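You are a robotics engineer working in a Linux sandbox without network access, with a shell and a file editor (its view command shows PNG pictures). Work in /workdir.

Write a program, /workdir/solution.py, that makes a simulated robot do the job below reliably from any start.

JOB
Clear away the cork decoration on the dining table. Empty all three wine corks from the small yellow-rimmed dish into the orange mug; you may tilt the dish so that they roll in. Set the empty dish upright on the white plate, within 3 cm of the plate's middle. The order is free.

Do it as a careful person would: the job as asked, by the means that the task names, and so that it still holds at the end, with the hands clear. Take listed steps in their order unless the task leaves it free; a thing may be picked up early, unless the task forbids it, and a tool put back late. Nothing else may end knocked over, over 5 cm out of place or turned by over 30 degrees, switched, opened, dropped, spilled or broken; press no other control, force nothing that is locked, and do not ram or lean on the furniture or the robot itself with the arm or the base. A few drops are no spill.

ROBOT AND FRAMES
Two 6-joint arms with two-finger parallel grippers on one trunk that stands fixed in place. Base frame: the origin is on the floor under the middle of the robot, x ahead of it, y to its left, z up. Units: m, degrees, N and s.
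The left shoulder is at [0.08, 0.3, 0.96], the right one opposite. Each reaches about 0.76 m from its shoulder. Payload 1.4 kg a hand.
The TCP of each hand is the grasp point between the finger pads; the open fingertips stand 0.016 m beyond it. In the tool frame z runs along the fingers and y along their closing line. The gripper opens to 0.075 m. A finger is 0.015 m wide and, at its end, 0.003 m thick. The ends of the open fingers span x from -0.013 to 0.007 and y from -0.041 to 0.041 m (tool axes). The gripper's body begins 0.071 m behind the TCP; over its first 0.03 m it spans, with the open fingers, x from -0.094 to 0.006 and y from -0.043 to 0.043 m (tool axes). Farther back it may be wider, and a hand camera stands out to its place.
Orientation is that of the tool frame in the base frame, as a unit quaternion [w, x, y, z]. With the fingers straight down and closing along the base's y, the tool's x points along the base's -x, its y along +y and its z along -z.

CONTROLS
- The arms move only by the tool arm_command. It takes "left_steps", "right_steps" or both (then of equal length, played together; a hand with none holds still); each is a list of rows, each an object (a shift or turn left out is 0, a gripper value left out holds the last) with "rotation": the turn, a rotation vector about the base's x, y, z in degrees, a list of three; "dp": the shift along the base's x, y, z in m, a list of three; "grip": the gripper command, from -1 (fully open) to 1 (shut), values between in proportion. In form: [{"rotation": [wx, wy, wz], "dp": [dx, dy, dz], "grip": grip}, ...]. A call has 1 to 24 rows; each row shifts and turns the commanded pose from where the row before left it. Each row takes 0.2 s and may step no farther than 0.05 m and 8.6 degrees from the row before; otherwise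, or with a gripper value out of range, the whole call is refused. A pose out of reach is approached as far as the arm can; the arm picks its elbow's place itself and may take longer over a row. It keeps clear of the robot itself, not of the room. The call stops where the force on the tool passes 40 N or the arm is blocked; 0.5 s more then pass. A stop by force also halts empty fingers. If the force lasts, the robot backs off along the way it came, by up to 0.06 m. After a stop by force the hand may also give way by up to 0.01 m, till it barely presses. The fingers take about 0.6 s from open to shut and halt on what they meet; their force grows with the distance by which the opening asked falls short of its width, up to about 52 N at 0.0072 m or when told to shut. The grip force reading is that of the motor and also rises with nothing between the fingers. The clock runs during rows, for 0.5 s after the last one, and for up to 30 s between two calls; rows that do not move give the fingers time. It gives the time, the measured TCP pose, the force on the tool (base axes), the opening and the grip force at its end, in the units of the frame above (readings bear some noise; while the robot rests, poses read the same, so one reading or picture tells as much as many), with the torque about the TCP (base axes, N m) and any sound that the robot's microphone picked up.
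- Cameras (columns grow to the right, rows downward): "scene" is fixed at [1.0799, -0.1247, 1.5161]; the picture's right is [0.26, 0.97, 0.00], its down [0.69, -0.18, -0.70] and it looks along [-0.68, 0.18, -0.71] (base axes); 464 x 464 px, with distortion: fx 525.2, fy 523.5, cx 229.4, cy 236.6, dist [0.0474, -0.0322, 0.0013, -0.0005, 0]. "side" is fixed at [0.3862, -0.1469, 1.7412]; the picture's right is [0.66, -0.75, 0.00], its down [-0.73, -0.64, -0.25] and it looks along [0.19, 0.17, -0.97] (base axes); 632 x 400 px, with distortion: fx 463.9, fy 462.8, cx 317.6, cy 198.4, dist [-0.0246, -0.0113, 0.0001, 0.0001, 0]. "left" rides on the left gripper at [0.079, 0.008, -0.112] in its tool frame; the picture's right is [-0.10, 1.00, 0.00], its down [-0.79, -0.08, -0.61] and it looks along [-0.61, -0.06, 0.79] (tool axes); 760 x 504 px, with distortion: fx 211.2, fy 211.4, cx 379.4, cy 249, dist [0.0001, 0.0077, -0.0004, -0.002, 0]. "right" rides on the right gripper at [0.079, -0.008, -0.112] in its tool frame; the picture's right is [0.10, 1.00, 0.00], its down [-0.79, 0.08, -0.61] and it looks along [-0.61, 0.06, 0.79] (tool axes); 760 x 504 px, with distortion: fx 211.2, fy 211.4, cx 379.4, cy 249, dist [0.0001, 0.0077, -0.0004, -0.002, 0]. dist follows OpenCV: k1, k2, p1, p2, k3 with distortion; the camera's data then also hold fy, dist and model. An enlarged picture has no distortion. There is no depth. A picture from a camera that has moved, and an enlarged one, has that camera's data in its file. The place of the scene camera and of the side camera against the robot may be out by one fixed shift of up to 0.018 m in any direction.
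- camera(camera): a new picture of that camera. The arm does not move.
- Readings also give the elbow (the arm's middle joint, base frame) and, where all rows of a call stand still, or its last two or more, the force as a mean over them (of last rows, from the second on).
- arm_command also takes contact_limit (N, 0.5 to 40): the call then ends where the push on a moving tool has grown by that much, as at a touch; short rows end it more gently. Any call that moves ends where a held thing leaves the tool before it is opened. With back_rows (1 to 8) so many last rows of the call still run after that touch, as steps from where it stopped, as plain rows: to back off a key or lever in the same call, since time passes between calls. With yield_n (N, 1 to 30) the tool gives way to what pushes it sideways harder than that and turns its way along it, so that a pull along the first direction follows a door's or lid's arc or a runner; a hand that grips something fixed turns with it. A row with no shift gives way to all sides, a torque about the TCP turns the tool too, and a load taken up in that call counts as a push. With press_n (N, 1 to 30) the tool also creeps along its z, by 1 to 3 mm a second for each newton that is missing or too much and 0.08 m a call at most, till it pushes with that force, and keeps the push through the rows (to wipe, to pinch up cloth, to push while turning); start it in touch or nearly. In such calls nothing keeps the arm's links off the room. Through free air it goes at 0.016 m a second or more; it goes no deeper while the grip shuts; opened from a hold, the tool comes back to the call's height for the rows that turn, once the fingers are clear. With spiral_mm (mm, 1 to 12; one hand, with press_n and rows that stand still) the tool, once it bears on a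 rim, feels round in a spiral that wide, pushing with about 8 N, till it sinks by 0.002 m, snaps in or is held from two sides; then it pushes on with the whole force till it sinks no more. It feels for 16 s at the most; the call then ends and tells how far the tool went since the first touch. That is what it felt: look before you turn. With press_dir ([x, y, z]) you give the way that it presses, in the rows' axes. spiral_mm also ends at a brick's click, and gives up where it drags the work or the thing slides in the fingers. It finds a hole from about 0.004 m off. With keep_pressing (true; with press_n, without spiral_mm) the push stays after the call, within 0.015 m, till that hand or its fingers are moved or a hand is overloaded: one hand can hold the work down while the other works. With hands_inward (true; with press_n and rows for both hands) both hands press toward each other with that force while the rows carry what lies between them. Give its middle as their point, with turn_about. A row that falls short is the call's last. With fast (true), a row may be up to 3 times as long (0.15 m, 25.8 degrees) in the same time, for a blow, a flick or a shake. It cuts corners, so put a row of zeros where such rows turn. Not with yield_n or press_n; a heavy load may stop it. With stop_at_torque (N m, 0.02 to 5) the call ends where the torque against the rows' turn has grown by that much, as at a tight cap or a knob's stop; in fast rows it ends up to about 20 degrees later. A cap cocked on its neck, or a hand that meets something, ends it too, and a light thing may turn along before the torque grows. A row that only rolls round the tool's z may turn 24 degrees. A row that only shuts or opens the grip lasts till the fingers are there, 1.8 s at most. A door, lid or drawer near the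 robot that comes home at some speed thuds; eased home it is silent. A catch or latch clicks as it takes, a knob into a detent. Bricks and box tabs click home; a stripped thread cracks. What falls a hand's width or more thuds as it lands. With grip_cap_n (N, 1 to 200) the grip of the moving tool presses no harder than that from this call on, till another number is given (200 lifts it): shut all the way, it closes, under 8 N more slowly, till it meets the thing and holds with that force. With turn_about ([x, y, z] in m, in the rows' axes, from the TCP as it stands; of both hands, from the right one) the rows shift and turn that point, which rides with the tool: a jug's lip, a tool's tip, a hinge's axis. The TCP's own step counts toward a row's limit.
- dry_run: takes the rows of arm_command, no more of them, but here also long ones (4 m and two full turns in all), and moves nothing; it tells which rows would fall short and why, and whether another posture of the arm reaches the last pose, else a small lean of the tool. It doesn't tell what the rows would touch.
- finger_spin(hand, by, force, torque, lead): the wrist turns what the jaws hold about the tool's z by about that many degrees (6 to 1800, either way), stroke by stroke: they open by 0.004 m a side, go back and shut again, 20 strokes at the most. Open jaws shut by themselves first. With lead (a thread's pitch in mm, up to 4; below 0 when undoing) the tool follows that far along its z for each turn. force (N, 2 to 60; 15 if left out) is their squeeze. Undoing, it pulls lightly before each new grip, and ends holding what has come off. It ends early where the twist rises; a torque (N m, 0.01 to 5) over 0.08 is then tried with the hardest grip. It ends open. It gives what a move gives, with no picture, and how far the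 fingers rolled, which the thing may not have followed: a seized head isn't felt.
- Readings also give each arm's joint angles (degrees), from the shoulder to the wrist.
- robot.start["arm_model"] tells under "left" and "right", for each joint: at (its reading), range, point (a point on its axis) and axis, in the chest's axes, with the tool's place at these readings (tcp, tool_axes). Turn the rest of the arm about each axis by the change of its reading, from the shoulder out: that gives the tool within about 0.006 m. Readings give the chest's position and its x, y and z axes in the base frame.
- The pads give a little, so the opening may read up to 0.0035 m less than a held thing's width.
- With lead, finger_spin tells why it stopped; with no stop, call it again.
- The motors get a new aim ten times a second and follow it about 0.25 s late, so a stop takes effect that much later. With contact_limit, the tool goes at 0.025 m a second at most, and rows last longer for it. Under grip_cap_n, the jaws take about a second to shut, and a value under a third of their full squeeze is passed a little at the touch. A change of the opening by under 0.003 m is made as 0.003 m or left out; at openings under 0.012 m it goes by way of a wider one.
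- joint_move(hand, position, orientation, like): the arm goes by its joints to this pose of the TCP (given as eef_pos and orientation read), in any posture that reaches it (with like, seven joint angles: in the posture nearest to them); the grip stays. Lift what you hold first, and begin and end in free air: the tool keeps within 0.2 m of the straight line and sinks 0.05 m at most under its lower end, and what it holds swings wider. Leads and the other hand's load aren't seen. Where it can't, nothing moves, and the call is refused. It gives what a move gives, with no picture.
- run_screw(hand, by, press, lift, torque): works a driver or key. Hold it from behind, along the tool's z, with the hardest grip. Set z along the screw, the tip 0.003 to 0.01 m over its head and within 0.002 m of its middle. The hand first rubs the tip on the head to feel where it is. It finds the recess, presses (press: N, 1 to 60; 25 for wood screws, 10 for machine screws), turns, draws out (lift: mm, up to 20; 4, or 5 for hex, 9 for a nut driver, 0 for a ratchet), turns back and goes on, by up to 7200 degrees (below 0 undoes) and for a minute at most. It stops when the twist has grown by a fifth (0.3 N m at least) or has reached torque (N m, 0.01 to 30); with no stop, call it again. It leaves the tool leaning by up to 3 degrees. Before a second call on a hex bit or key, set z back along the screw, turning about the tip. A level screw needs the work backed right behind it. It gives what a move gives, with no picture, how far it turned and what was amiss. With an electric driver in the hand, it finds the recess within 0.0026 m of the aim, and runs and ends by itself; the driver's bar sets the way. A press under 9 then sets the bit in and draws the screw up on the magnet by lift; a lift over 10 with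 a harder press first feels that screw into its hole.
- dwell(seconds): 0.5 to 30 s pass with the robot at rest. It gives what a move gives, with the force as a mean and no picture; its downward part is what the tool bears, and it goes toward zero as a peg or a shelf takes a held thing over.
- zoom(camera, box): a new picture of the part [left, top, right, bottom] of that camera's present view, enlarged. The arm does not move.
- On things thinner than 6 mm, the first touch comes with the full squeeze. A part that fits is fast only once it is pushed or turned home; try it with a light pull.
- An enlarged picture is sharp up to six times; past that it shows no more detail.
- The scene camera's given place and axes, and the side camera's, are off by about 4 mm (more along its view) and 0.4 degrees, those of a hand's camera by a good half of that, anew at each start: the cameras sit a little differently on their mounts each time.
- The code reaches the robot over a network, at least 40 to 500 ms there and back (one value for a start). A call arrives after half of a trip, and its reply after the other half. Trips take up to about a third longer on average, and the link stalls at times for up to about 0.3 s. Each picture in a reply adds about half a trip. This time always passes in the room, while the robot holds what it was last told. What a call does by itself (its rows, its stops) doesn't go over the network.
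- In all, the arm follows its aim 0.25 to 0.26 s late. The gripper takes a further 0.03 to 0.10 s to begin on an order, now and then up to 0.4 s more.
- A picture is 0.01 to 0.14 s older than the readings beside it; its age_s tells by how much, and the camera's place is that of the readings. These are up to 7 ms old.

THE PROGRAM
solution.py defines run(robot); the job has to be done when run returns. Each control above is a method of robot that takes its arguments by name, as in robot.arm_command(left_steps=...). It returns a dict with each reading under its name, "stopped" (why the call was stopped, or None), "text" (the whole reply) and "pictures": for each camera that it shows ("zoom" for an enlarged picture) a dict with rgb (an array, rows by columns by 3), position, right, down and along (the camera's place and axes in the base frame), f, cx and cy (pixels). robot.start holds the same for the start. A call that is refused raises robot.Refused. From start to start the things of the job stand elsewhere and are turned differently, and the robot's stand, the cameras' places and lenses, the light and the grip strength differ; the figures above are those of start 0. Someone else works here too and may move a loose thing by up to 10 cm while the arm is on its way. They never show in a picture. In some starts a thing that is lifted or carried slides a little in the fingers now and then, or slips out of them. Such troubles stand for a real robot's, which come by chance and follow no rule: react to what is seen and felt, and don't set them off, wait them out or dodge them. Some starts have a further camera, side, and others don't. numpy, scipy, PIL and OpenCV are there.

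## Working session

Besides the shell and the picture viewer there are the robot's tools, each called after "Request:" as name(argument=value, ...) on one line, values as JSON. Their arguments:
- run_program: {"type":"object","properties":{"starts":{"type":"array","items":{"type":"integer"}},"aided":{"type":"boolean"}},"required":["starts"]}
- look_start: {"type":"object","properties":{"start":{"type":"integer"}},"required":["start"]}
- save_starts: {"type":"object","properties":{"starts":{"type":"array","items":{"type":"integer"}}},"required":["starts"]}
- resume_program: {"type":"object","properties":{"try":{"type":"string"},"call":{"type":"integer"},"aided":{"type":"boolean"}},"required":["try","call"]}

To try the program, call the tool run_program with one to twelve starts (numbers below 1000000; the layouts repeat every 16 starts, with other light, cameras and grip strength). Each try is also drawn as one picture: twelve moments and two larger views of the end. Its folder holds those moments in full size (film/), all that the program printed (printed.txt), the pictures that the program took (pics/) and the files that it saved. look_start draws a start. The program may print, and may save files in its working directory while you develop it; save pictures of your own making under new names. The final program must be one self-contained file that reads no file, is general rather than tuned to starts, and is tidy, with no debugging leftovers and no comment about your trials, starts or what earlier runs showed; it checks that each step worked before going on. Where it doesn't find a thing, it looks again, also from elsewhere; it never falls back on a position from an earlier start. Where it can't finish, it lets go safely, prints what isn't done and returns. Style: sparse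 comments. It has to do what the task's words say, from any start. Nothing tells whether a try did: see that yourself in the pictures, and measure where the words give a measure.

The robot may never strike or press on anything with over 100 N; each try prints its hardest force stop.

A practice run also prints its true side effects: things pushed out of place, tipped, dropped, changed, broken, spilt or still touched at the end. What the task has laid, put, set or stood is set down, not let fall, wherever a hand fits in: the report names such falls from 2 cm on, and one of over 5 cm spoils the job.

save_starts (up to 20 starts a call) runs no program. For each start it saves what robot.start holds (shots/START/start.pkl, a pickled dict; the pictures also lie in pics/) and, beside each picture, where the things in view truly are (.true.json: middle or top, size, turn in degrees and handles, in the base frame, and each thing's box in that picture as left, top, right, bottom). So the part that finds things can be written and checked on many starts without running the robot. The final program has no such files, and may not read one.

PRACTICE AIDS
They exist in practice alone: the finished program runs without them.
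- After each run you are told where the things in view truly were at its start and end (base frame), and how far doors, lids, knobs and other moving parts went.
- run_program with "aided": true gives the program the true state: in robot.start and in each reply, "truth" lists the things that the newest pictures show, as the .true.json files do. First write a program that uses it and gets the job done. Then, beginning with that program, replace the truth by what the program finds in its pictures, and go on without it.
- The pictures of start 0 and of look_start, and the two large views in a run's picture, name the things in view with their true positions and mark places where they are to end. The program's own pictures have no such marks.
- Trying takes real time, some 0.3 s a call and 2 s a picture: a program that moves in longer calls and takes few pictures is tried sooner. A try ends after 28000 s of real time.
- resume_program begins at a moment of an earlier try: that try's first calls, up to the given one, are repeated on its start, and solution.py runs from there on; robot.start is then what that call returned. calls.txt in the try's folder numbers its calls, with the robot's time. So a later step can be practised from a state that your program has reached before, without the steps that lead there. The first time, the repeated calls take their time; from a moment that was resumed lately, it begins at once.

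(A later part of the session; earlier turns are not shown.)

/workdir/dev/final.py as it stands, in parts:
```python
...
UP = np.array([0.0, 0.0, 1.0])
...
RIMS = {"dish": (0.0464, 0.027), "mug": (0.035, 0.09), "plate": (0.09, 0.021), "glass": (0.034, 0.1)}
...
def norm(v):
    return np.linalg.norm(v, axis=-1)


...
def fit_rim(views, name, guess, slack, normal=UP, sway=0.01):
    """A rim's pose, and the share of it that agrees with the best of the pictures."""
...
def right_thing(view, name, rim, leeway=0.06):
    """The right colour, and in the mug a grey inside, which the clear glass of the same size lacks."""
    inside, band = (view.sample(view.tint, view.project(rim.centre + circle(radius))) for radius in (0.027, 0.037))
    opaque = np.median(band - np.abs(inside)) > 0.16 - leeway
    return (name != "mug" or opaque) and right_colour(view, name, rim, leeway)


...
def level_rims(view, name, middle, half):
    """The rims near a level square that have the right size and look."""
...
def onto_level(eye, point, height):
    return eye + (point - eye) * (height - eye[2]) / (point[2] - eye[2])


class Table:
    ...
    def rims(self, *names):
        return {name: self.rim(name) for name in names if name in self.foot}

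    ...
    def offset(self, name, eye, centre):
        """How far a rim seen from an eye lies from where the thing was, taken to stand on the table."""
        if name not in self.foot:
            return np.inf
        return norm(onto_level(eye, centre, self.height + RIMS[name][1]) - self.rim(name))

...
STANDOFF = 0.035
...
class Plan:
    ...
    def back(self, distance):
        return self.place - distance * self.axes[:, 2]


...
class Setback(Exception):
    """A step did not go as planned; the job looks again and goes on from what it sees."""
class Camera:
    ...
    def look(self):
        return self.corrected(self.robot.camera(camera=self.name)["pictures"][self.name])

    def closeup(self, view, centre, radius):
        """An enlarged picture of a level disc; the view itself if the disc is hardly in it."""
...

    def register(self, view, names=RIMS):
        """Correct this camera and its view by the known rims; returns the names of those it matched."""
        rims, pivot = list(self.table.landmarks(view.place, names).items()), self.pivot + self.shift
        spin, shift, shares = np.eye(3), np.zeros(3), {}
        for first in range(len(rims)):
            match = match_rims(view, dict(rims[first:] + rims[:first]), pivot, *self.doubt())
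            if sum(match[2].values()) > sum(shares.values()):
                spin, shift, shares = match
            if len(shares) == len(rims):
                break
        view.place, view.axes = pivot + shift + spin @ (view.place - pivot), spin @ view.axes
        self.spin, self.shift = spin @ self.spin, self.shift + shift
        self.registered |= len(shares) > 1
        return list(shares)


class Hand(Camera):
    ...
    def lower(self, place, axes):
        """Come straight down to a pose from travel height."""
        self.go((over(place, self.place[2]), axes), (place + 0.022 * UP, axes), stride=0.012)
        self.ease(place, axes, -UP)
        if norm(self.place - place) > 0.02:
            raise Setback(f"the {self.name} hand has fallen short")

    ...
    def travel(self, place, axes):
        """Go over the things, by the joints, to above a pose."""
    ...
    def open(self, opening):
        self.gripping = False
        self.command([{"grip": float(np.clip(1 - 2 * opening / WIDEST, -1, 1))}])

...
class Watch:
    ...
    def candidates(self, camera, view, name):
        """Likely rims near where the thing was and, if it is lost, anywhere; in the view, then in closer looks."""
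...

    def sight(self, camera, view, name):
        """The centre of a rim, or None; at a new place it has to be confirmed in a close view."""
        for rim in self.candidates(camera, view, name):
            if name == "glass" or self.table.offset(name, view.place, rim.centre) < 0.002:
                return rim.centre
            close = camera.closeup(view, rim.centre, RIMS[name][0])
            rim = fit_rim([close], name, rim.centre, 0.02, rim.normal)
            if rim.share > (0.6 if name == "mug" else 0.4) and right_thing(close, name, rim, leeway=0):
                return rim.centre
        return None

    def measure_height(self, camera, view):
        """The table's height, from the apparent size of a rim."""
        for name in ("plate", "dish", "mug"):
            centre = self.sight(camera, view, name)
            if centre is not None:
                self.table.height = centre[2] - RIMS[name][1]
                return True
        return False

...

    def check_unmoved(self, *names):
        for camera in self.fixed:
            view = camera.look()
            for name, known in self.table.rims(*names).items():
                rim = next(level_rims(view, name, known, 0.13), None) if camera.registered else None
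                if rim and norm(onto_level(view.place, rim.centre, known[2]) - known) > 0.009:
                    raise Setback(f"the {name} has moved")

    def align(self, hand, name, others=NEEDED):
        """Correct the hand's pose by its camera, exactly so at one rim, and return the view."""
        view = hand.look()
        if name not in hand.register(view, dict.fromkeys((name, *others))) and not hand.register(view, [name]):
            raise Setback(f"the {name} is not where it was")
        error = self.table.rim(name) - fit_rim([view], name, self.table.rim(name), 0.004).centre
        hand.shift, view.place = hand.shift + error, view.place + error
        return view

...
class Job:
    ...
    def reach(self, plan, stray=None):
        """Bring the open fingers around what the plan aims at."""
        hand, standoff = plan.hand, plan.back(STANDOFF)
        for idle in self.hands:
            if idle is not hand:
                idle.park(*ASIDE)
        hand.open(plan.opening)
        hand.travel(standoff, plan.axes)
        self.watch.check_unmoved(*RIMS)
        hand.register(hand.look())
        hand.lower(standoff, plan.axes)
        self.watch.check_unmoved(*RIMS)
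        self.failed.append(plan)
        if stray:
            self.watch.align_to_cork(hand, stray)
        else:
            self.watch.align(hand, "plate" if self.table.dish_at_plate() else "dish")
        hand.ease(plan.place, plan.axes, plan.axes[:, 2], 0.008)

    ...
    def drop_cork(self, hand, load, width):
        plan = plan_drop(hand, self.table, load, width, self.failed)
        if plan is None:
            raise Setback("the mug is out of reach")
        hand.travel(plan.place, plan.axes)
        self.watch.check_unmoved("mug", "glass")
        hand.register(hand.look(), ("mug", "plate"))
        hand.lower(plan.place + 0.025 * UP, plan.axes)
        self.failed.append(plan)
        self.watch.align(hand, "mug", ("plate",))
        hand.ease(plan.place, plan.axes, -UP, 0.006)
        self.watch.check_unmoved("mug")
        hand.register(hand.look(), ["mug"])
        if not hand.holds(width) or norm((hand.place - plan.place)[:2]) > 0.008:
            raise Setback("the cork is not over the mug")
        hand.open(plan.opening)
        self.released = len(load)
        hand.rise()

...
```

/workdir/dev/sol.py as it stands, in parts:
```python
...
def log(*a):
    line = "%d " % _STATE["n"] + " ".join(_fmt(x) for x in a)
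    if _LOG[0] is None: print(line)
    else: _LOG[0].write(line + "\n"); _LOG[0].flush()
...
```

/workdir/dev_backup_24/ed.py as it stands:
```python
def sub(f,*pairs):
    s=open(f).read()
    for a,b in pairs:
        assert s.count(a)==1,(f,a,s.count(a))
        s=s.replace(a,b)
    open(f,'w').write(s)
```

View /workdir/pics/a.png

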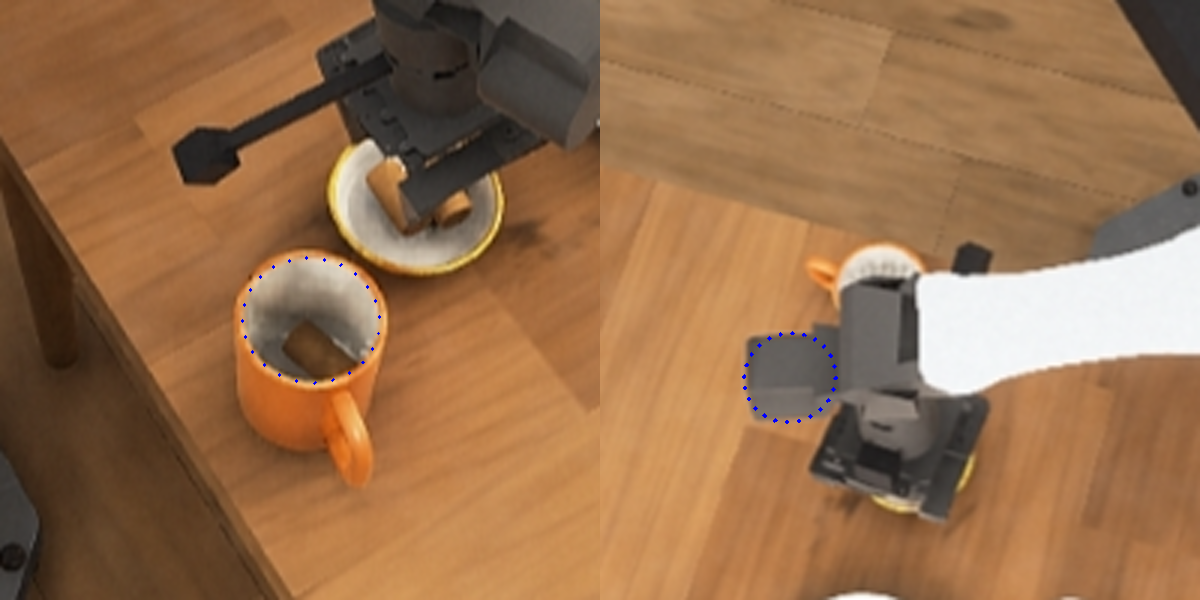

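```bash
cd /workdir/dev; cp ../solution.py final_028_12of12.py; python3 - <<'EOF'
from ed import sub
s=open('p6_job.py').read()
a=s.index('    def sight(self'); b=s.index('    def measure_height')
s=s[:a]+'''    def sight(self, camera, view, name):
        """The centre of a rim, or None; at a new place it has to be confirmed."""
        for rim in self.candidates(camera, view, name):
            if self.table.offset(name, view.place, rim.centre) < 0.002 or (rim := camera.confirm(view, name, rim)):
                return rim.centre
        return None

'''+s[b:]
a=s.index('    def check_unmoved'); b=s.index('    def align(self')
s=s[:a]+'''    def check_unmoved(self, *names):
        for camera in self.fixed:
            view = camera.look()
            for name, known in self.table.rims(*names).items():
                rim = next(level_rims(view, name, known, 0.13), None) if camera.registered else None
                shifted = rim and norm(onto_level(view.place, rim.centre, known[2]) - known) > 0.009
                if shifted and camera.confirm(view, name, rim):
                    log("moved", camera.name, name, known, rim.centre)  #D
                    raise Setback(f"the {name} has moved")

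'''+s[b:]
open('p6_job.py','w').write(s)
sub('p6_job.py',
('''        hand, standoff = plan.hand, plan.back(STANDOFF)
''','''        hand, standoff = plan.hand, plan.back(STANDOFF)
        self.failed.append(plan)
'''),
('''        self.watch.check_unmoved(*RIMS)
        self.failed.append(plan)
''','''        self.watch.check_unmoved(*RIMS)
'''),
('''        hand.travel(plan.place, plan.axes)
        self.watch.check_unmoved("mug", "glass")
''','''        self.failed.append(plan)
        hand.travel(plan.place, plan.axes)
        self.watch.check_unmoved("mug", "glass")
'''),
('''        hand.lower(plan.place + 0.025 * UP, plan.axes)
        self.failed.append(plan)
''','''        hand.lower(plan.place + 0.025 * UP, plan.axes)
'''))
sub('p5_hand.py',
('''    def register(self, view''','''    def confirm(self, view, name, rim):
        """The rim as an enlarged picture shows it, or None if it turns out to be something else."""
        if name == "glass":
            return rim
        close = self.closeup(view, rim.centre, RIMS[name][0])
        rim = fit_rim([close], name, rim.centre, 0.02, rim.normal)
        log("  confirm", self.name, name, rim, right_thing(close, name, rim, 0))  #D
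        fits = rim.share > (0.55 if name == "mug" else 0.4)
        return rim if fits and right_thing(close, name, rim, leeway=0) else None

    def register(self, view'''))
EOF
grep -n "failed" p6_job.py p4_plan.py; sh build.sh dev; awk 'length>120' final.py
```

```text
p6_job.py:220:        self.failed = []
p6_job.py:227:        self.failed.append(plan)
p6_job.py:256:            plan = plan_cork(hand, self.table, corks, index, self.failed)
p6_job.py:259:                drop = plan_drop(hand, self.table, load, plan.aim[1], self.failed)
p6_job.py:272:                self.failed.clear()
p6_job.py:287:        plan = plan_drop(hand, self.table, load, width, self.failed)
p6_job.py:291:        self.failed.append(plan)
p6_job.py:309:        plans = [plan for hand in self.hands if (plan := plan_dish(hand, table, self.failed))]
p4_plan.py:242:    """A deduction for a hand that has failed, the more so in a like pose."""
```

Request:
run_program(starts=[387847,332242,321121,999999,246801,52451,86102,37])

```text
start 387847: the program ran to its end; ended at 279 s after 261 calls; force stops 0; side effects: none; picture: runs/029_start387847/film.png
truly, at the start (base frame, m): wine cork middle [0.51, 0.096, 0.768], turned 43.0 degrees; mug middle [0.487, -0.044, 0.795], turned -55.0 degrees; wine cork middle [0.533, 0.075, 0.786], turned 53.0 degrees; wine cork middle [0.531, 0.106, 0.772], turned 43.0 degrees; small dish middle [0.516, 0.092, 0.765], turned 45.0 degrees; side plate middle [0.652, 0.253, 0.762], turned 134.0 degrees; tumbler middle [0.484, 0.293, 0.8], turned 45.0 degrees; spoon middle [0.42, 0.407, 0.752], turned -135.0 degrees
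truly, at the end (base frame, m): wine cork middle [0.466, -0.035, 0.767], turned 35.0 degrees; mug middle [0.487, -0.044, 0.795], turned -55.0 degrees; wine cork middle [0.487, -0.024, 0.767], turned -143.0 degrees; wine cork middle [0.477, -0.031, 0.787], turned 36.0 degrees; small dish middle [0.654, 0.252, 0.77], turned 49.0 degrees; side plate middle [0.652, 0.253, 0.762], turned 134.0 degrees; tumbler middle [0.484, 0.293, 0.8], turned 45.0 degrees; spoon middle [0.42, 0.407, 0.752], turned -135.0 degrees; dinner plate middle [0.537, 0.523, 0.762], turned 45.0 degrees
truly, parts that move: nutcracker lever turns from 0 (shut) to 60 (open) degrees: 0.1 at the start, 0.1 to 0.1 on the way, 0.1 at the end

start 332242: the program ran to its end; ended at 245 s after 232 calls; force stops 0; side effects: none; picture: runs/029_start332242/film.png
truly, at the start (base frame, m): wine cork middle [0.475, 0.061, 0.768], turned 43.0 degrees; mug middle [0.549, -0.044, 0.795], turned -157.0 degrees; wine cork middle [0.498, 0.039, 0.786], turned 53.0 degrees; wine cork middle [0.496, 0.071, 0.772], turned 43.0 degrees; small dish middle [0.481, 0.057, 0.765], turned 45.0 degrees; side plate middle [0.653, 0.235, 0.762], turned 127.0 degrees; tumbler middle [0.449, 0.258, 0.8], turned 45.0 degrees; spoon middle [0.385, 0.372, 0.752], turned -135.0 degrees
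truly, at the end (base frame, m): wine cork middle [0.482, -0.051, 0.777], turned -39.0 degrees; mug middle [0.483, -0.069, 0.795], turned -155.0 degrees; wine cork middle [0.491, -0.078, 0.777], turned -45.0 degrees; wine cork middle [0.513, -0.061, 0.768], turned 5.0 degrees; small dish middle [0.65, 0.234, 0.77], turned 38.0 degrees; side plate middle [0.653, 0.235, 0.762], turned 127.0 degrees; tumbler middle [0.449, 0.258, 0.8], turned 45.0 degrees; spoon middle [0.385, 0.372, 0.752], turned -135.0 degrees; dinner plate middle [0.502, 0.488, 0.762], turned 45.0 degrees
truly, parts that move: nutcracker lever turns from 0 (shut) to 60 (open) degrees: 0.1 at the start, 0.1 to 0.1 on the way, 0.1 at the end
Setback: the mug has moved

start 321121: the program ran to its end; ended at 266 s after 271 calls; force stops 0; side effects: none; picture: runs/029_start321121/film.png
truly, at the start (base frame, m): wine cork middle [0.475, 0.06, 0.768], turned 43.0 degrees; mug middle [0.498, -0.113, 0.795], turned 156.0 degrees; wine cork middle [0.498, 0.039, 0.786], turned 53.0 degrees; wine cork middle [0.496, 0.071, 0.772], turned 43.0 degrees; small dish middle [0.481, 0.056, 0.765], turned 45.0 degrees; side plate middle [0.588, 0.197, 0.762], turned 48.0 degrees; tumbler middle [0.449, 0.258, 0.8], turned 45.0 degrees; spoon middle [0.385, 0.372, 0.752], turned -135.0 degrees
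truly, at the end (base frame, m): wine cork middle [0.514, -0.116, 0.787], turned 3.0 degrees; mug middle [0.498, -0.113, 0.795], turned 156.0 degrees; wine cork middle [0.526, -0.117, 0.767], turned 4.0 degrees; wine cork middle [0.502, -0.121, 0.767], turned 1.0 degrees; small dish middle [0.59, 0.197, 0.77], turned 42.0 degrees; side plate middle [0.588, 0.197, 0.762], turned 48.0 degrees; tumbler middle [0.449, 0.258, 0.8], turned 45.0 degrees; spoon middle [0.385, 0.372, 0.752], turned -135.0 degrees; dinner plate middle [0.502, 0.488, 0.762], turned 45.0 degrees
truly, parts that move: nutcracker lever turns from 0 (shut) to 60 (open) degrees: 0.1 at the start, 0.1 to 0.1 on the way, 0.1 at the end

start 999999: the program ran to its end; ended at 276 s after 259 calls; force stops 0; side effects: none; picture: runs/029_start999999/film.png
truly, at the start (base frame, m): wine cork middle [0.439, 0.096, 0.768], turned 43.0 degrees; mug middle [0.551, -0.109, 0.795], turned 175.0 degrees; wine cork middle [0.463, 0.075, 0.786], turned 53.0 degrees; wine cork middle [0.461, 0.106, 0.772], turned 43.0 degrees; small dish middle [0.446, 0.092, 0.765], turned 45.0 degrees; side plate middle [0.566, 0.225, 0.762], turned -34.0 degrees; tumbler middle [0.414, 0.293, 0.8], turned 45.0 degrees; spoon middle [0.349, 0.407, 0.752], turned -135.0 degrees; dinner plate middle [0.467, 0.523, 0.762], turned 45.0 degrees
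truly, at the end (base frame, m): wine cork middle [0.556, -0.112, 0.767], turned -176.0 degrees; mug middle [0.551, -0.109, 0.795], turned 175.0 degrees; wine cork middle [0.583, -0.111, 0.767], turned 175.0 degrees; wine cork middle [0.567, -0.101, 0.789], turned -38.0 degrees; small dish middle [0.567, 0.226, 0.77], turned 41.0 degrees; side plate middle [0.566, 0.225, 0.762], turned -34.0 degrees; tumbler middle [0.414, 0.293, 0.8], turned 45.0 degrees; spoon middle [0.349, 0.407, 0.752], turned -135.0 degrees; dinner plate middle [0.467, 0.523, 0.762], turned 45.0 degrees; nutcracker lever middle [0.809, 0.139, 0.925], turned to 0.1 degrees (shut 0.0, open 60.0)
truly, parts that move: nutcracker lever turns from 0 (shut) to 60 (open) degrees: 0.1 at the start, 0.1 to 0.1 on the way, 0.1 at the end

start 246801: the program ran to its end; ended at 214 s after 201 calls; force stops 0; side effects: none; picture: runs/029_start246801/film.png
truly, at the start (base frame, m): wine cork middle [0.475, 0.061, 0.768], turned 43.0 degrees; mug middle [0.498, -0.113, 0.795], turned 156.0 degrees; wine cork middle [0.498, 0.039, 0.786], turned 53.0 degrees; wine cork middle [0.496, 0.071, 0.772], turned 43.0 degrees; small dish middle [0.481, 0.057, 0.765], turned 45.0 degrees; side plate middle [0.588, 0.197, 0.762], turned 48.0 degrees; tumbler middle [0.449, 0.258, 0.8], turned 45.0 degrees; spoon middle [0.385, 0.372, 0.752], turned -135.0 degrees
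truly, at the end (base frame, m): wine cork middle [0.5, -0.124, 0.789], turned 12.0 degrees; mug middle [0.498, -0.113, 0.795], turned 156.0 degrees; wine cork middle [0.508, -0.119, 0.767], turned 63.0 degrees; wine cork middle [0.521, -0.1, 0.777], turned -2.0 degrees; small dish middle [0.585, 0.198, 0.77], turned 54.0 degrees; side plate middle [0.588, 0.197, 0.762], turned 48.0 degrees; tumbler middle [0.449, 0.258, 0.8], turned 45.0 degrees; spoon middle [0.385, 0.372, 0.752], turned -135.0 degrees; dinner plate middle [0.502, 0.488, 0.762], turned 45.0 degrees
truly, parts that move: nutcracker lever turns from 0 (shut) to 60 (open) degrees: 0.1 at the start, 0.1 to 0.1 on the way, 0.1 at the end

start 52451: the program ran to its end; ended at 254 s after 245 calls; force stops 0; side effects: none; picture: runs/029_start52451/film.png
truly, at the start (base frame, m): wine cork middle [0.475, 0.06, 0.768], turned 43.0 degrees; mug middle [0.57, -0.108, 0.795], turned 133.0 degrees; wine cork middle [0.498, 0.039, 0.786], turned 53.0 degrees; wine cork middle [0.496, 0.071, 0.772], turned 43.0 degrees; small dish middle [0.481, 0.056, 0.765], turned 45.0 degrees; side plate middle [0.636, 0.22, 0.762], turned 146.0 degrees; tumbler middle [0.449, 0.258, 0.8], turned 45.0 degrees; spoon middle [0.385, 0.372, 0.752], turned -135.0 degrees
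truly, at the end (base frame, m): wine cork middle [0.566, -0.121, 0.782], turned 23.0 degrees; mug middle [0.57, -0.108, 0.795], turned 133.0 degrees; wine cork middle [0.589, -0.116, 0.767], turned -28.0 degrees; wine cork middle [0.594, -0.122, 0.789], turned -43.0 degrees; small dish middle [0.637, 0.221, 0.77], turned 39.0 degrees; side plate middle [0.636, 0.22, 0.762], turned 146.0 degrees; tumbler middle [0.449, 0.258, 0.8], turned 45.0 degrees; spoon middle [0.385, 0.372, 0.752], turned -135.0 degrees; dinner plate middle [0.502, 0.488, 0.762], turned 45.0 degrees
truly, parts that move: nutcracker lever turns from 0 (shut) to 60 (open) degrees: 0.1 at the start, 0.1 to 0.1 on the way, 0.1 at the end
Setback: the dish has slipped out

start 86102: the program ran to its end; ended at 244 s after 205 calls; force stops 0; side effects: none; picture: runs/029_start86102/film.png
truly, at the start (base frame, m): wine cork middle [0.545, -0.01, 0.768], turned 43.0 degrees; mug middle [0.622, -0.184, 0.795], turned 79.0 degrees; wine cork middle [0.569, -0.031, 0.786], turned 53.0 degrees; wine cork middle [0.567, 0.0, 0.772], turned 43.0 degrees; small dish middle [0.552, -0.014, 0.765], turned 45.0 degrees; side plate middle [0.709, 0.152, 0.762], turned 146.0 degrees; tumbler middle [0.52, 0.187, 0.8], turned 45.0 degrees; spoon middle [0.455, 0.301, 0.752], turned -135.0 degrees
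truly, at the end (base frame, m): wine cork middle [0.615, -0.184, 0.777], turned -13.0 degrees; mug middle [0.621, -0.184, 0.795], turned 79.0 degrees; wine cork middle [0.621, -0.217, 0.777], turned -2.0 degrees; wine cork middle [0.637, -0.199, 0.777], turned 106.0 degrees; small dish middle [0.712, 0.152, 0.77], turned 51.0 degrees; side plate middle [0.709, 0.152, 0.762], turned 146.0 degrees; tumbler middle [0.52, 0.187, 0.8], turned 45.0 degrees; spoon middle [0.455, 0.301, 0.752], turned -135.0 degrees; dinner plate middle [0.573, 0.417, 0.762], turned 45.0 degrees
truly, parts that move: nutcracker lever turns from 0 (shut) to 60 (open) degrees: 0.1 at the start, 0.1 to 0.1 on the way, 0.1 at the end

start 37: the program ran to its end; ended at 271 s after 261 calls; force stops 0; side effects: none; picture: runs/029_start37/film.png
truly, at the start (base frame, m): wine cork middle [0.475, 0.131, 0.768], turned 43.0 degrees; mug middle [0.436, -0.011, 0.795], turned -83.0 degrees; wine cork middle [0.498, 0.11, 0.786], turned 53.0 degrees; wine cork middle [0.496, 0.142, 0.772], turned 43.0 degrees; small dish middle [0.481, 0.127, 0.765], turned 45.0 degrees; side plate middle [0.656, 0.305, 0.762], turned 122.0 degrees; tumbler middle [0.449, 0.329, 0.8], turned 45.0 degrees; spoon middle [0.385, 0.443, 0.752], turned -135.0 degrees
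truly, at the end (base frame, m): wine cork middle [0.427, -0.005, 0.773], turned 68.0 degrees; mug middle [0.436, -0.011, 0.795], turned -83.0 degrees; wine cork middle [0.437, 0.017, 0.767], turned 46.0 degrees; wine cork middle [0.438, 0.009, 0.789], turned -153.0 degrees; small dish middle [0.659, 0.306, 0.77], turned 46.0 degrees; side plate middle [0.656, 0.305, 0.762], turned 122.0 degrees; tumbler middle [0.449, 0.329, 0.8], turned 45.0 degrees; spoon middle [0.385, 0.443, 0.752], turned -135.0 degrees
truly, parts that move: nutcracker lever turns from 0 (shut) to 60 (open) degrees: 0.1 at the start, 0.1 to 0.1 on the way, 0.1 at the end
```

```bash
cd /workdir; ls runs | tail -8; grep -h "SETBACK\|moved\|confirm.*False" runs/029_*/log.txt | head -40; cat dev/build.sh
```

```text
029_start246801
029_start321121
029_start332242
029_start37
029_start387847
029_start52451
029_start86102
029_start999999
20   confirm scene mug Rim([0.5473 -0.0253 0.8460] [-0.0000 -0.0000 1.0000] 0.0000) False
29 moved scene mug [0.5653 -0.0208 0.8487] [0.4984 -0.0436 0.8462]
29 SETBACK the mug has moved
164 SETBACK left hand: stopped in row 4 (left hand): the held thing left the tool; the commanded pose is now the measured one
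165 SETBACK the dish has slipped out
cd /workdir/dev
cat p[0-9]_*.py > body.py
cat body.py wrap.py > sol.py; echo "NO_SIDE = ${NO_SIDE:-False}" >> sol.py; echo "FAULT = \"${FAULT:-}\"" >> sol.py
grep -v '#D$' body.py > final.py
[ "$1" = dev ] && cp sol.py ../solution.py
[ "$1" = final ] && cp final.py ../solution.py
true
```

```bash
cd /workdir/dev && sh build.sh final && cd .. && cmp solution.py dev/final.py && wc -l solution.py && grep -n "log(\|FAULT\|NO_SIDE\|truth\|open(" solution.py; awk 'length>120' solution.py | wc -l; sed -n 1,420p solution.py
```

```text
1585 solution.py
564:        light = np.log(cv2.GaussianBlur(view.rgb[..., 1], (0, 0), max(width, 0.3)) + 10)
1180:    def open(self, opening):
1407:        hand.open(plan.opening)
1423:            hand.open(plan.opening)
1474:        hand.open(plan.opening)
1502:            hand.open(PINCH_RELEASE)
1566:                    hand.open(max(hand.width, 0.01) + 0.008)
0
"""Pick the corks out of the dish into the mug, then set the dish on the plate."""
from copy import copy
from dataclasses import dataclass
from itertools import combinations, islice, product

import cv2
import numpy as np
from scipy.ndimage import map_coordinates
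from scipy.optimize import least_squares
from scipy.spatial.transform import Rotation

UP = np.array([0.0, 0.0, 1.0])
USUAL_TABLE_HEIGHT = 0.75
CORKS = 3
CORK_RADIUS, CORK_HALF = 0.0115, 0.021
# Radius and height of the circle where each thing's white face ends.
RIMS = {"dish": (0.0464, 0.027), "mug": (0.035, 0.09), "plate": (0.09, 0.021), "glass": (0.034, 0.1)}

# Faces of the dish and the plate: distance from the axis, height over the table.
BOWL_INNER = np.array([[0, 0.006], [0.022, 0.0065], [0.03, 0.01], [0.036, 0.0145], [0.042, 0.0215], [0.0464, 0.028]])
BOWL_OUTER = np.array([[0, 0], [0.024, 0], [0.032, 0.0055], [0.039, 0.012], [0.045, 0.02], [0.05, 0.028]])
PLATE_TOP = np.array([[0, 0.005], [0.048, 0.006], [0.058, 0.018], [0.09, 0.023]])
WELL = 0.007


def unit(v):
    v = np.asarray(v, float)
    return v / np.maximum(np.linalg.norm(v, axis=-1, keepdims=True), 1e-12)


def norm(v):
    return np.linalg.norm(v, axis=-1)


def turn(degrees):
    return Rotation.from_rotvec(degrees, degrees=True).as_matrix()


def turn_of(matrix):
    return Rotation.from_matrix(matrix).as_rotvec(degrees=True)


def grid(*axes):
    return np.stack(np.meshgrid(*axes, indexing="ij"), -1).reshape(-1, len(axes))


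def across(axis):
    """Two unit vectors square to the axis and to each other."""
    helper = np.where(np.abs(axis[..., 2:]) < 0.9, UP, [1.0, 0.0, 0.0])
    first = unit(np.cross(helper, axis))
    return first, np.cross(axis, first)


def circle(radius, count=72, axis=UP):
    angle = np.arange(count)[:, None] * 2 * np.pi / count
    first, second = across(axis)
    return radius * (np.cos(angle) * first + np.sin(angle) * second)


def tipping(axis, onto):
    """The smallest turn that takes one unit vector to another."""
    normal = np.cross(axis, onto)
    return turn(unit(normal) * np.degrees(np.arctan2(norm(normal), axis @ onto)))


# ---------------------------------------------------------------- pictures

def white_balance(rgb):
    """Channel gains that make the greys slightly warm. Greys are the coolest colours that are not greenish."""
    pixels = cv2.blur(np.asarray(rgb, np.float32), (5, 5))[::3, ::3].reshape(-1, 3)
    pixels = pixels[(pixels.min(1) > 25) & (pixels.max(1) < 235)]
    hues = pixels / pixels[:, 1:2]
    hues = hues[hues.prod(1) > 0.72]
    warmth = hues[:, 0] / hues[:, 2]
    return [1.04, 1, 0.96] / np.median(hues[warmth < 1.35 * np.percentile(warmth, 10)], 0)


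class View:
    """A picture with its camera; place and axes can be corrected."""

    def __init__(self, picture, gains):
        self.place = np.array(picture["position"], float)
        axes = np.array([picture["right"], picture["down"], picture["along"]], float).T
        self.axes = Rotation.from_matrix(axes).as_matrix()
        self.focal = np.array([picture["f"], picture.get("fy", picture["f"])], float)
        self.centre = np.array([picture["cx"], picture["cy"]], float)
        self.dist = np.array(picture.get("dist", np.zeros(5)), float)
        raw = np.asarray(picture["rgb"], np.float32)
        balanced = np.clip(raw * np.float32(gains), 255 - 4 * (255 - raw), 255)  # Overexposed channels stay full.
        self.rgb = cv2.GaussianBlur(balanced, (0, 0), 0.8)
        self.size = np.array(self.rgb.shape[1::-1])
        red, green, self.blue = np.moveaxis(self.rgb, 2, 0)
        self.colour = red - 1.6 * self.blue
        self.tint = (red - self.blue) / (red + self.blue + 20)
        self.yellow = (green - self.blue) / np.maximum(red - self.blue, 20)
        self.white = (np.clip((0.26 - np.abs(self.tint)) / 0.12, 0, 1)
                      * np.clip((self.blue - 45) / 35, 0, 1))
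        self.shaded = np.clip(4.2 - 7 * red / (cv2.dilate(red * (self.tint > 0.4), np.ones((15, 15))) + 1), 0, 1)

    def face(self, name):
        """What may lie within a rim: white, and in the mug deep shade as well."""
        return np.maximum(self.white, self.shaded) if name == "mug" else self.white

    def project(self, points, place=None, axes=None):
        local = (points - (self.place if place is None else place)) @ (self.axes if axes is None else axes)
        flat = np.clip(local[..., :2] / np.maximum(local[..., 2:], 1e-3), -2.5, 2.5)
        if self.dist.any():
            k1, k2, p1, p2, k3 = self.dist
            x, y = flat[..., 0], flat[..., 1]
            r2 = x * x + y * y
            gain = 1 + r2 * (k1 + r2 * (k2 + r2 * k3))
            flat = np.stack([x * gain + 2 * p1 * x * y + p2 * (r2 + 2 * x * x),
                             y * gain + p1 * (r2 + 2 * y * y) + 2 * p2 * x * y], -1)
        return flat * self.focal + self.centre

    def shows(self, pixels, border=0):
        return ((pixels >= border) & (pixels <= self.size - 1 - border)).all(-1)

    def scale(self, point):
        """Pixels per metre at a point."""
        return self.focal[0] / max((point - self.place) @ self.axes[:, 2], 0.02)

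    @staticmethod
    def sample(image, pixels, outside=0.0):
        return map_coordinates(image, [pixels[..., 1], pixels[..., 0]], order=1, cval=outside)


def outward(outline):
    tangent = np.roll(outline, -1, -2) - np.roll(outline, 1, -2)
    normal = unit(np.stack([tangent[..., 1], -tangent[..., 0]], -1))
    return normal * np.sign(((outline - outline.mean(-2, keepdims=True)) * normal).sum((-2, -1), keepdims=True))


def rim_edges(view, name, outline, reach):
    """Where white turns to colour near an outline: points, normals and which were found."""
    normal = outward(outline)
    steps = np.arange(-reach - 3, reach + 3.01, 0.5)
    pixels = outline[:, None] + steps[None, :, None] * normal[:, None]
    colour, tint, white = (view.sample(image, pixels, np.nan) for image in (view.colour, view.tint, view.face(name)))
    rise = np.zeros_like(colour)
    rise[:, 6:-6] = ((colour[:, 8:-4] - colour[:, 4:-8])
                     * (np.maximum(white[:, :-12], white[:, 2:-10]) > 0.6)
                     * (np.maximum(tint[:, 12:], tint[:, 9:-3]) > 0.17))
    rise = np.nan_to_num(rise)
    best = np.clip((rise * (1 - 0.3 * np.abs(steps) / (reach + 3))).argmax(1), 1, len(steps) - 2)
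    before, peak, after = (rise[np.arange(len(best)), best + k] for k in (-1, 0, 1))
    shift = np.clip(0.5 * (before - after) / np.minimum(before - 2 * peak + after, -1e-6), -0.5, 0.5)
    return outline + (steps[best] + 0.5 * shift)[:, None] * normal, normal, peak > 16


def rim_score(view, name, rings):
    """How much each ring looks like the end of a white face, from 0 to 1."""
    outline = view.project(rings)
    normal = outward(outline) * max(1.6, 0.002 * view.scale(rings.mean((0, 1))))
    inner = view.sample(view.face(name), outline - 1.3 * normal)
    outer = view.sample(np.clip(view.tint / 0.3, 0, 1), outline + 0.9 * normal)
    return (inner * outer).mean(1)


def rim_map(view, name, middle, half, normal=UP):
    """Centres on a plane around a point and how much each looks like the middle of this rim."""
    radius, pitch = RIMS[name][0], 0.002
    pad = int(radius / pitch) + 5
    side = np.arange(-int(half / pitch) - pad, int(half / pitch) + pad + 1) * pitch
    points = middle + grid(side, side, [0.0]).reshape(len(side), len(side), 3) @ tipping(UP, normal).T
    pixels = view.project(points)

    def ring(image, offset):
        flat = view.sample(image, pixels)
        for i, j, _ in np.round(circle(radius + offset, 40) / pitch).astype(int) + pad:
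            yield flat[i:i + len(side) - 2 * pad, j:j + len(side) - 2 * pad]

    if name == "glass":
        sides = zip(ring(view.tint, -0.006), ring(view.tint, 0), ring(view.tint, 0.006), ring(view.blue, 0))
        marks = (np.clip((np.minimum(a, c) - b) / 0.08, 0, 1) * (light > 90) for a, b, c, light in sides)
    else:
        marks = map(np.multiply, ring(view.white, -0.005), ring(np.clip(view.tint / 0.3, 0, 1), 0.003))
    return points[pad:-pad, pad:-pad].reshape(-1, 3), sum(marks).ravel() / 40


def seek_rim(view, name, guess, span):
    """The centre within span of the guess, across the line of sight, that fits the picture best."""
    sight = unit(guess - view.place)
    basis = np.array([*across(sight), sight])
    best, score = guess, 0.0
    for span, step in ((span, max(0.003, span / 22)), (0.005, 0.001)):
        side = np.arange(-span, span + 1e-6, step)
        offsets = grid(side, side, np.array([-0.05, 0, 0.05]) * min(norm(guess - view.place), 0.25))
        centres = best + offsets[norm(offsets[:, :2]) <= span + 1e-6] @ basis
        scores = rim_score(view, name, centres[:, None] + circle(RIMS[name][0], 40))
        best, score = centres[scores.argmax()], scores.max()
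    return best, score


@dataclass
class Rim:
    centre: np.ndarray
    normal: np.ndarray
    share: float = 0.0


def fit_rim(views, name, guess, slack, normal=UP, sway=0.01):
    """A rim's pose, and the share of it that agrees with the best of the pictures."""
    ring, tilts = circle(RIMS[name][0], 72, normal), np.array(across(normal))
    prior, state = np.r_[[slack] * 3, sway, sway], np.zeros(5)
    noises = [max(0.5, 0.0003 * view.scale(guess)) for view in views]

    def outlines(x):
        return [view.project(guess + x[:3] + ring @ turn(x[3:] @ tilts).T) for view in views]

    def misfits(x):
        return [((outline - points) * normals).sum(1)[found] / noise
                for outline, (points, normals, found), noise in zip(outlines(x), edges, noises)]

    for reach in (0.004, 0.002, 0.0012):
        edges = [rim_edges(view, name, outline, max(2.0, reach * view.scale(guess)))
                 for view, outline in zip(views, outlines(state))]
        if sum(found.sum() for _, _, found in edges) < 12:
            return Rim(guess, normal)
        state = least_squares(lambda x: np.concatenate(misfits(x) + [x / prior]), state,
                              loss="cauchy", x_scale=prior).x
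    share = max((np.abs(misfit) < 1.8).sum() for misfit in misfits(state)) / len(ring)
    return Rim(guess + state[:3], turn(state[3:] @ tilts) @ normal, share)


def right_colour(view, name, rim, leeway=0.06):
    """Tells the dish's yellow band from the mug's orange one; wide views blur them and need leeway."""
    band = view.project(rim.centre + circle(RIMS[name][0] + 0.0018, 72, rim.normal))
    coloured = view.sample(view.tint, band) > 0.1
    if name not in ("dish", "mug") or not coloured.any():
        return True
    yellow = np.median(view.sample(view.yellow, band)[coloured])
    return yellow > 0.595 - leeway if name == "dish" else yellow < 0.595 + leeway


def right_thing(view, name, rim, leeway=0.06):
    """The right colour, and in the mug a grey inside, which the clear glass of the same size lacks."""
    inside, band = (view.sample(view.tint, view.project(rim.centre + circle(radius))) for radius in (0.027, 0.037))
    opaque = np.median(band - np.abs(inside)) > 0.16 - leeway
    return (name != "mug" or opaque) and right_colour(view, name, rim, leeway)


def rim_peaks(view, name, middle, half):
    """Points on a level square that may be the middle of this rim, the likeliest first."""
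    centres, scores = rim_map(view, name, middle, half)
    while scores.max() > (0.6 if name == "glass" else 0.35):
        peak = centres[scores.argmax()]
        scores = np.where(norm(centres - peak) > 0.03, scores, 0)
        yield peak


def level_rims(view, name, middle, half):
    """The rims near a level square that have the right size and look."""
    tolerance = max(0.035, 0.075 * (view.place[2] - middle[2]))
    for peak in rim_peaks(view, name, middle, half):
        rim = Rim(peak, UP, 1.0) if name == "glass" else fit_rim([view], name, peak, 0.02)
        if rim.share > 0.5 and abs(rim.centre[2] - peak[2]) < tolerance and right_thing(view, name, rim):
            yield rim


def leaning_dish(view, middle, half):
    """The rim near a point that best fits a dish at any slight tilt."""
    peaks = []
    for normal in unit(UP + np.vstack([circle(0, 1), circle(0.2, 8), circle(0.42, 12)])):
        centres, scores = rim_map(view, "dish", middle, half, normal)
        peaks.append((scores.max(), centres[scores.argmax()], normal))
    likeliest = [peaks[0], *sorted(peaks[1:], key=lambda peak: -peak[0])[:3]]
    rims = [fit_rim([view], "dish", centre, 0.01, normal, 10) for _, centre, normal in likeliest]
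    return max((rim for rim in rims if abs(rim.centre[2] - middle[2]) < 0.04),
               key=lambda rim: rim.share, default=Rim(middle, UP))


def handle_marks(view, foot, directions):
    """For each direction: above 0 if the picture shows the mug's handle there, below 0 if it shows none."""
    loop = np.array([[0.053, 0.076], [0.066, 0.072], [0.07, 0.058], [0.07, 0.04], [0.066, 0.026], [0.053, 0.022]])
    points = foot + loop[:, :1] * directions[:, None] + loop[:, 1:] * UP
    sight = unit(points - view.place)
    line = points + np.linspace(-0.12, 0.12, 41)[:, None, None, None] * sight
    pixels = view.project(points)
    free = (BODIES["mug"].distance(line - foot).min(0) > 0.003) & view.shows(pixels)
    tint = view.sample(view.tint, pixels)
    free &= (tint > 0.12) | (view.sample(view.blue, pixels) > 140)
    if not free.any():
        return np.zeros(len(directions))
    orange = np.clip((tint - np.median(tint[free])) / 0.12, 0, 1) * (view.sample(view.yellow, pixels) < 0.62)
    return ((orange - 0.5) * free).mean(1)


def match_rims(view, rims, pivot, slack, twist):
    """The turn about the pivot and the shift of a camera that lay the rims, one by one, on the picture.

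    Returns both and the share of each matched rim that agrees. The view itself stays as it is.
    """
    view = copy(view)
    place, axes = view.place, view.axes
    prior = np.r_[[twist] * 3, [slack] * 3]
    state, spread = np.zeros(6), np.diag(prior ** 2)
    seen, shares = {}, {}

    def pose(x):
        spin = turn(x[:3])
        return pivot + x[3:] + spin @ (place - pivot), spin @ axes

    def misfits(x):
        camera = pose(x)
        return [((view.project(ring, *camera) - points) * normal).sum(1) / noise
                for ring, points, normal, noise in seen.values()]

    for name, centre in rims.items():
        ring = centre + circle(RIMS[name][0])
        if view.shows(view.project(ring)).mean() < 0.4 or unit(place - centre)[2] < 0.2:
            continue
        lever = np.c_[np.radians(np.cross(np.eye(3), centre - pivot).T), np.eye(3)]
        span = 0.004 + 2.6 * np.sqrt(np.linalg.eigvalsh(lever @ spread @ lever.T).max())
        apparent, score = seek_rim(view, name, centre, span)
        if score < 0.25 or not right_colour(view, name, Rim(apparent, UP)):
            continue
        outline = view.project(ring - centre + apparent)
        trial, scale = state, view.scale(centre)
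        noise = max(0.5, 0.0004 * scale)
        for attempt, reach in enumerate((0.004, 0.003, 0.0015)):
            points, normal, found = rim_edges(view, name, outline, max(2.0, reach * scale))
            seen[name] = ring[found], points[found], normal[found], noise
            for loss in ("soft_l1", "cauchy")[min(attempt, 1):]:
                fit = least_squares(lambda x: np.r_[np.concatenate(misfits(x)), x / prior], trial,
                                    loss=loss, x_scale=prior)
                trial = fit.x
            outline = view.project(ring, *pose(trial))
        agree = {key: (np.abs(m) < 1.6).sum() / len(ring) for key, m in zip(seen, misfits(trial))}
        if (agree[name] < 0.36 or np.abs(trial / prior).max() > 3.5
                or any(agree[key] < 0.8 * shares[key] for key in shares)):
            del seen[name]
            continue
        state, shares = trial, agree
        spread = np.linalg.inv(fit.jac.T @ fit.jac / 9 + np.diag(prior ** -2.0))
        view.place, view.axes = pose(state)
    return turn(state[:3]), state[3:], shares


# ---------------------------------------------------------------- corks

@dataclass
class Cork:
    centre: np.ndarray
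    axis: np.ndarray

    def distance(self, points):
        """Signed distance of points from the cork's surface."""
        offset = points - self.centre
        along = offset @ self.axis
        radial = np.sqrt(np.maximum((offset * offset).sum(-1) - along ** 2, 0))
        return corner_distance(radial - CORK_RADIUS, np.abs(along) - CORK_HALF)

    def surface(self):
        ring = circle(CORK_RADIUS, 10, self.axis)
        return np.vstack([self.centre + ring + s * self.axis for s in np.linspace(-CORK_HALF, CORK_HALF, 5)])


def corner_distance(a, b):
    return np.hypot(np.maximum(a, 0), np.maximum(b, 0)) + np.minimum(np.maximum(a, b), 0)


class Silhouette:
    """What one camera sees through a level window: cork, no cork, or nothing known."""

    PITCH = 0.0008

    def __init__(self, view, middle, half):
        self.eye, self.middle, self.half = view.place.copy(), middle, half
        side = np.arange(-half, half + 1e-9, self.PITCH)
        self.points = middle + grid(side, side, [0.0]).reshape(len(side), len(side), 3)
        self.pixels = view.project(self.points)
        self.known = view.shows(self.pixels)
        self.cork = np.zeros_like(self.known)

    def room(self, points):
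        """How far the sight line to each point is from any that shows no cork; below 0 on those."""
        clear = (self.known & ~self.cork).astype(np.uint8)
        field = cv2.distanceTransform(1 - clear, cv2.DIST_L2, 5) - cv2.distanceTransform(clear, cv2.DIST_L2, 5)
        reach = (self.middle[2] - self.eye[2]) / (points[..., 2:] - self.eye[2])
        cells = ((self.eye + (points - self.eye) * reach - self.middle)[..., :2] + self.half) / self.PITCH
        room = map_coordinates(np.minimum(field, 40), [cells[..., 0], cells[..., 1]], order=1, cval=40)
        return room * self.PITCH / reach[..., 0]

    def rays(self, mask):
        direction = unit(self.points[mask] - self.eye)
        return np.c_[direction, np.cross(direction, self.eye)]

    def sparse(self, every):
        mask = np.zeros_like(self.known)
        mask[::every, ::every] = True
        mask &= self.known
        return self.rays(mask), self.cork[mask]

    def border(self):
        """Rays on both sides of the corks' outline."""
        near = [cv2.dilate(m.astype(np.uint8), cv2.getStructuringElement(cv2.MORPH_CROSS, (3, 3))) > 0
                for m in (self.known & self.cork, self.known & ~self.cork)]
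        return self.rays(near[0] & near[1] & self.known)


def ray_gap(rays, centres, axes):
    """By how much each ray misses each cork; below 0 for a hit. Rays are direction and moment."""
    direction, moment = rays[:, :3], rays[:, 3:]
    cos = axes @ direction.T
    sin = np.sqrt(np.maximum(1 - cos ** 2, 1e-6))
    side = (axes @ moment.T - np.cross(centres, axes) @ direction.T) / sin
    along = (axes @ np.cross(moment, direction).T - (centres * axes).sum(1)[:, None]
             + (centres @ direction.T) * cos) / sin
    arc = np.sqrt(np.maximum(CORK_RADIUS ** 2 - side ** 2, 1e-7))
    slope = np.minimum(np.abs(cos * side) / arc, 3)
    end = (np.abs(along) - CORK_HALF * sin - np.abs(cos) * arc) / np.sqrt(1 + slope ** 2)
    return corner_distance(np.abs(side) - CORK_RADIUS, end)


def cork_axes(steepest):
    axes = [[np.cos(a) * np.cos(e), np.sin(a) * np.cos(e), np.sin(e)]
            for e in np.radians(np.arange(0, steepest + 1, 15))
            for a in np.linspace(0, 2 * np.pi if e else np.pi, max(1, int(24 * np.cos(e))) if e else 15, False)]
    return np.array(axes)
```

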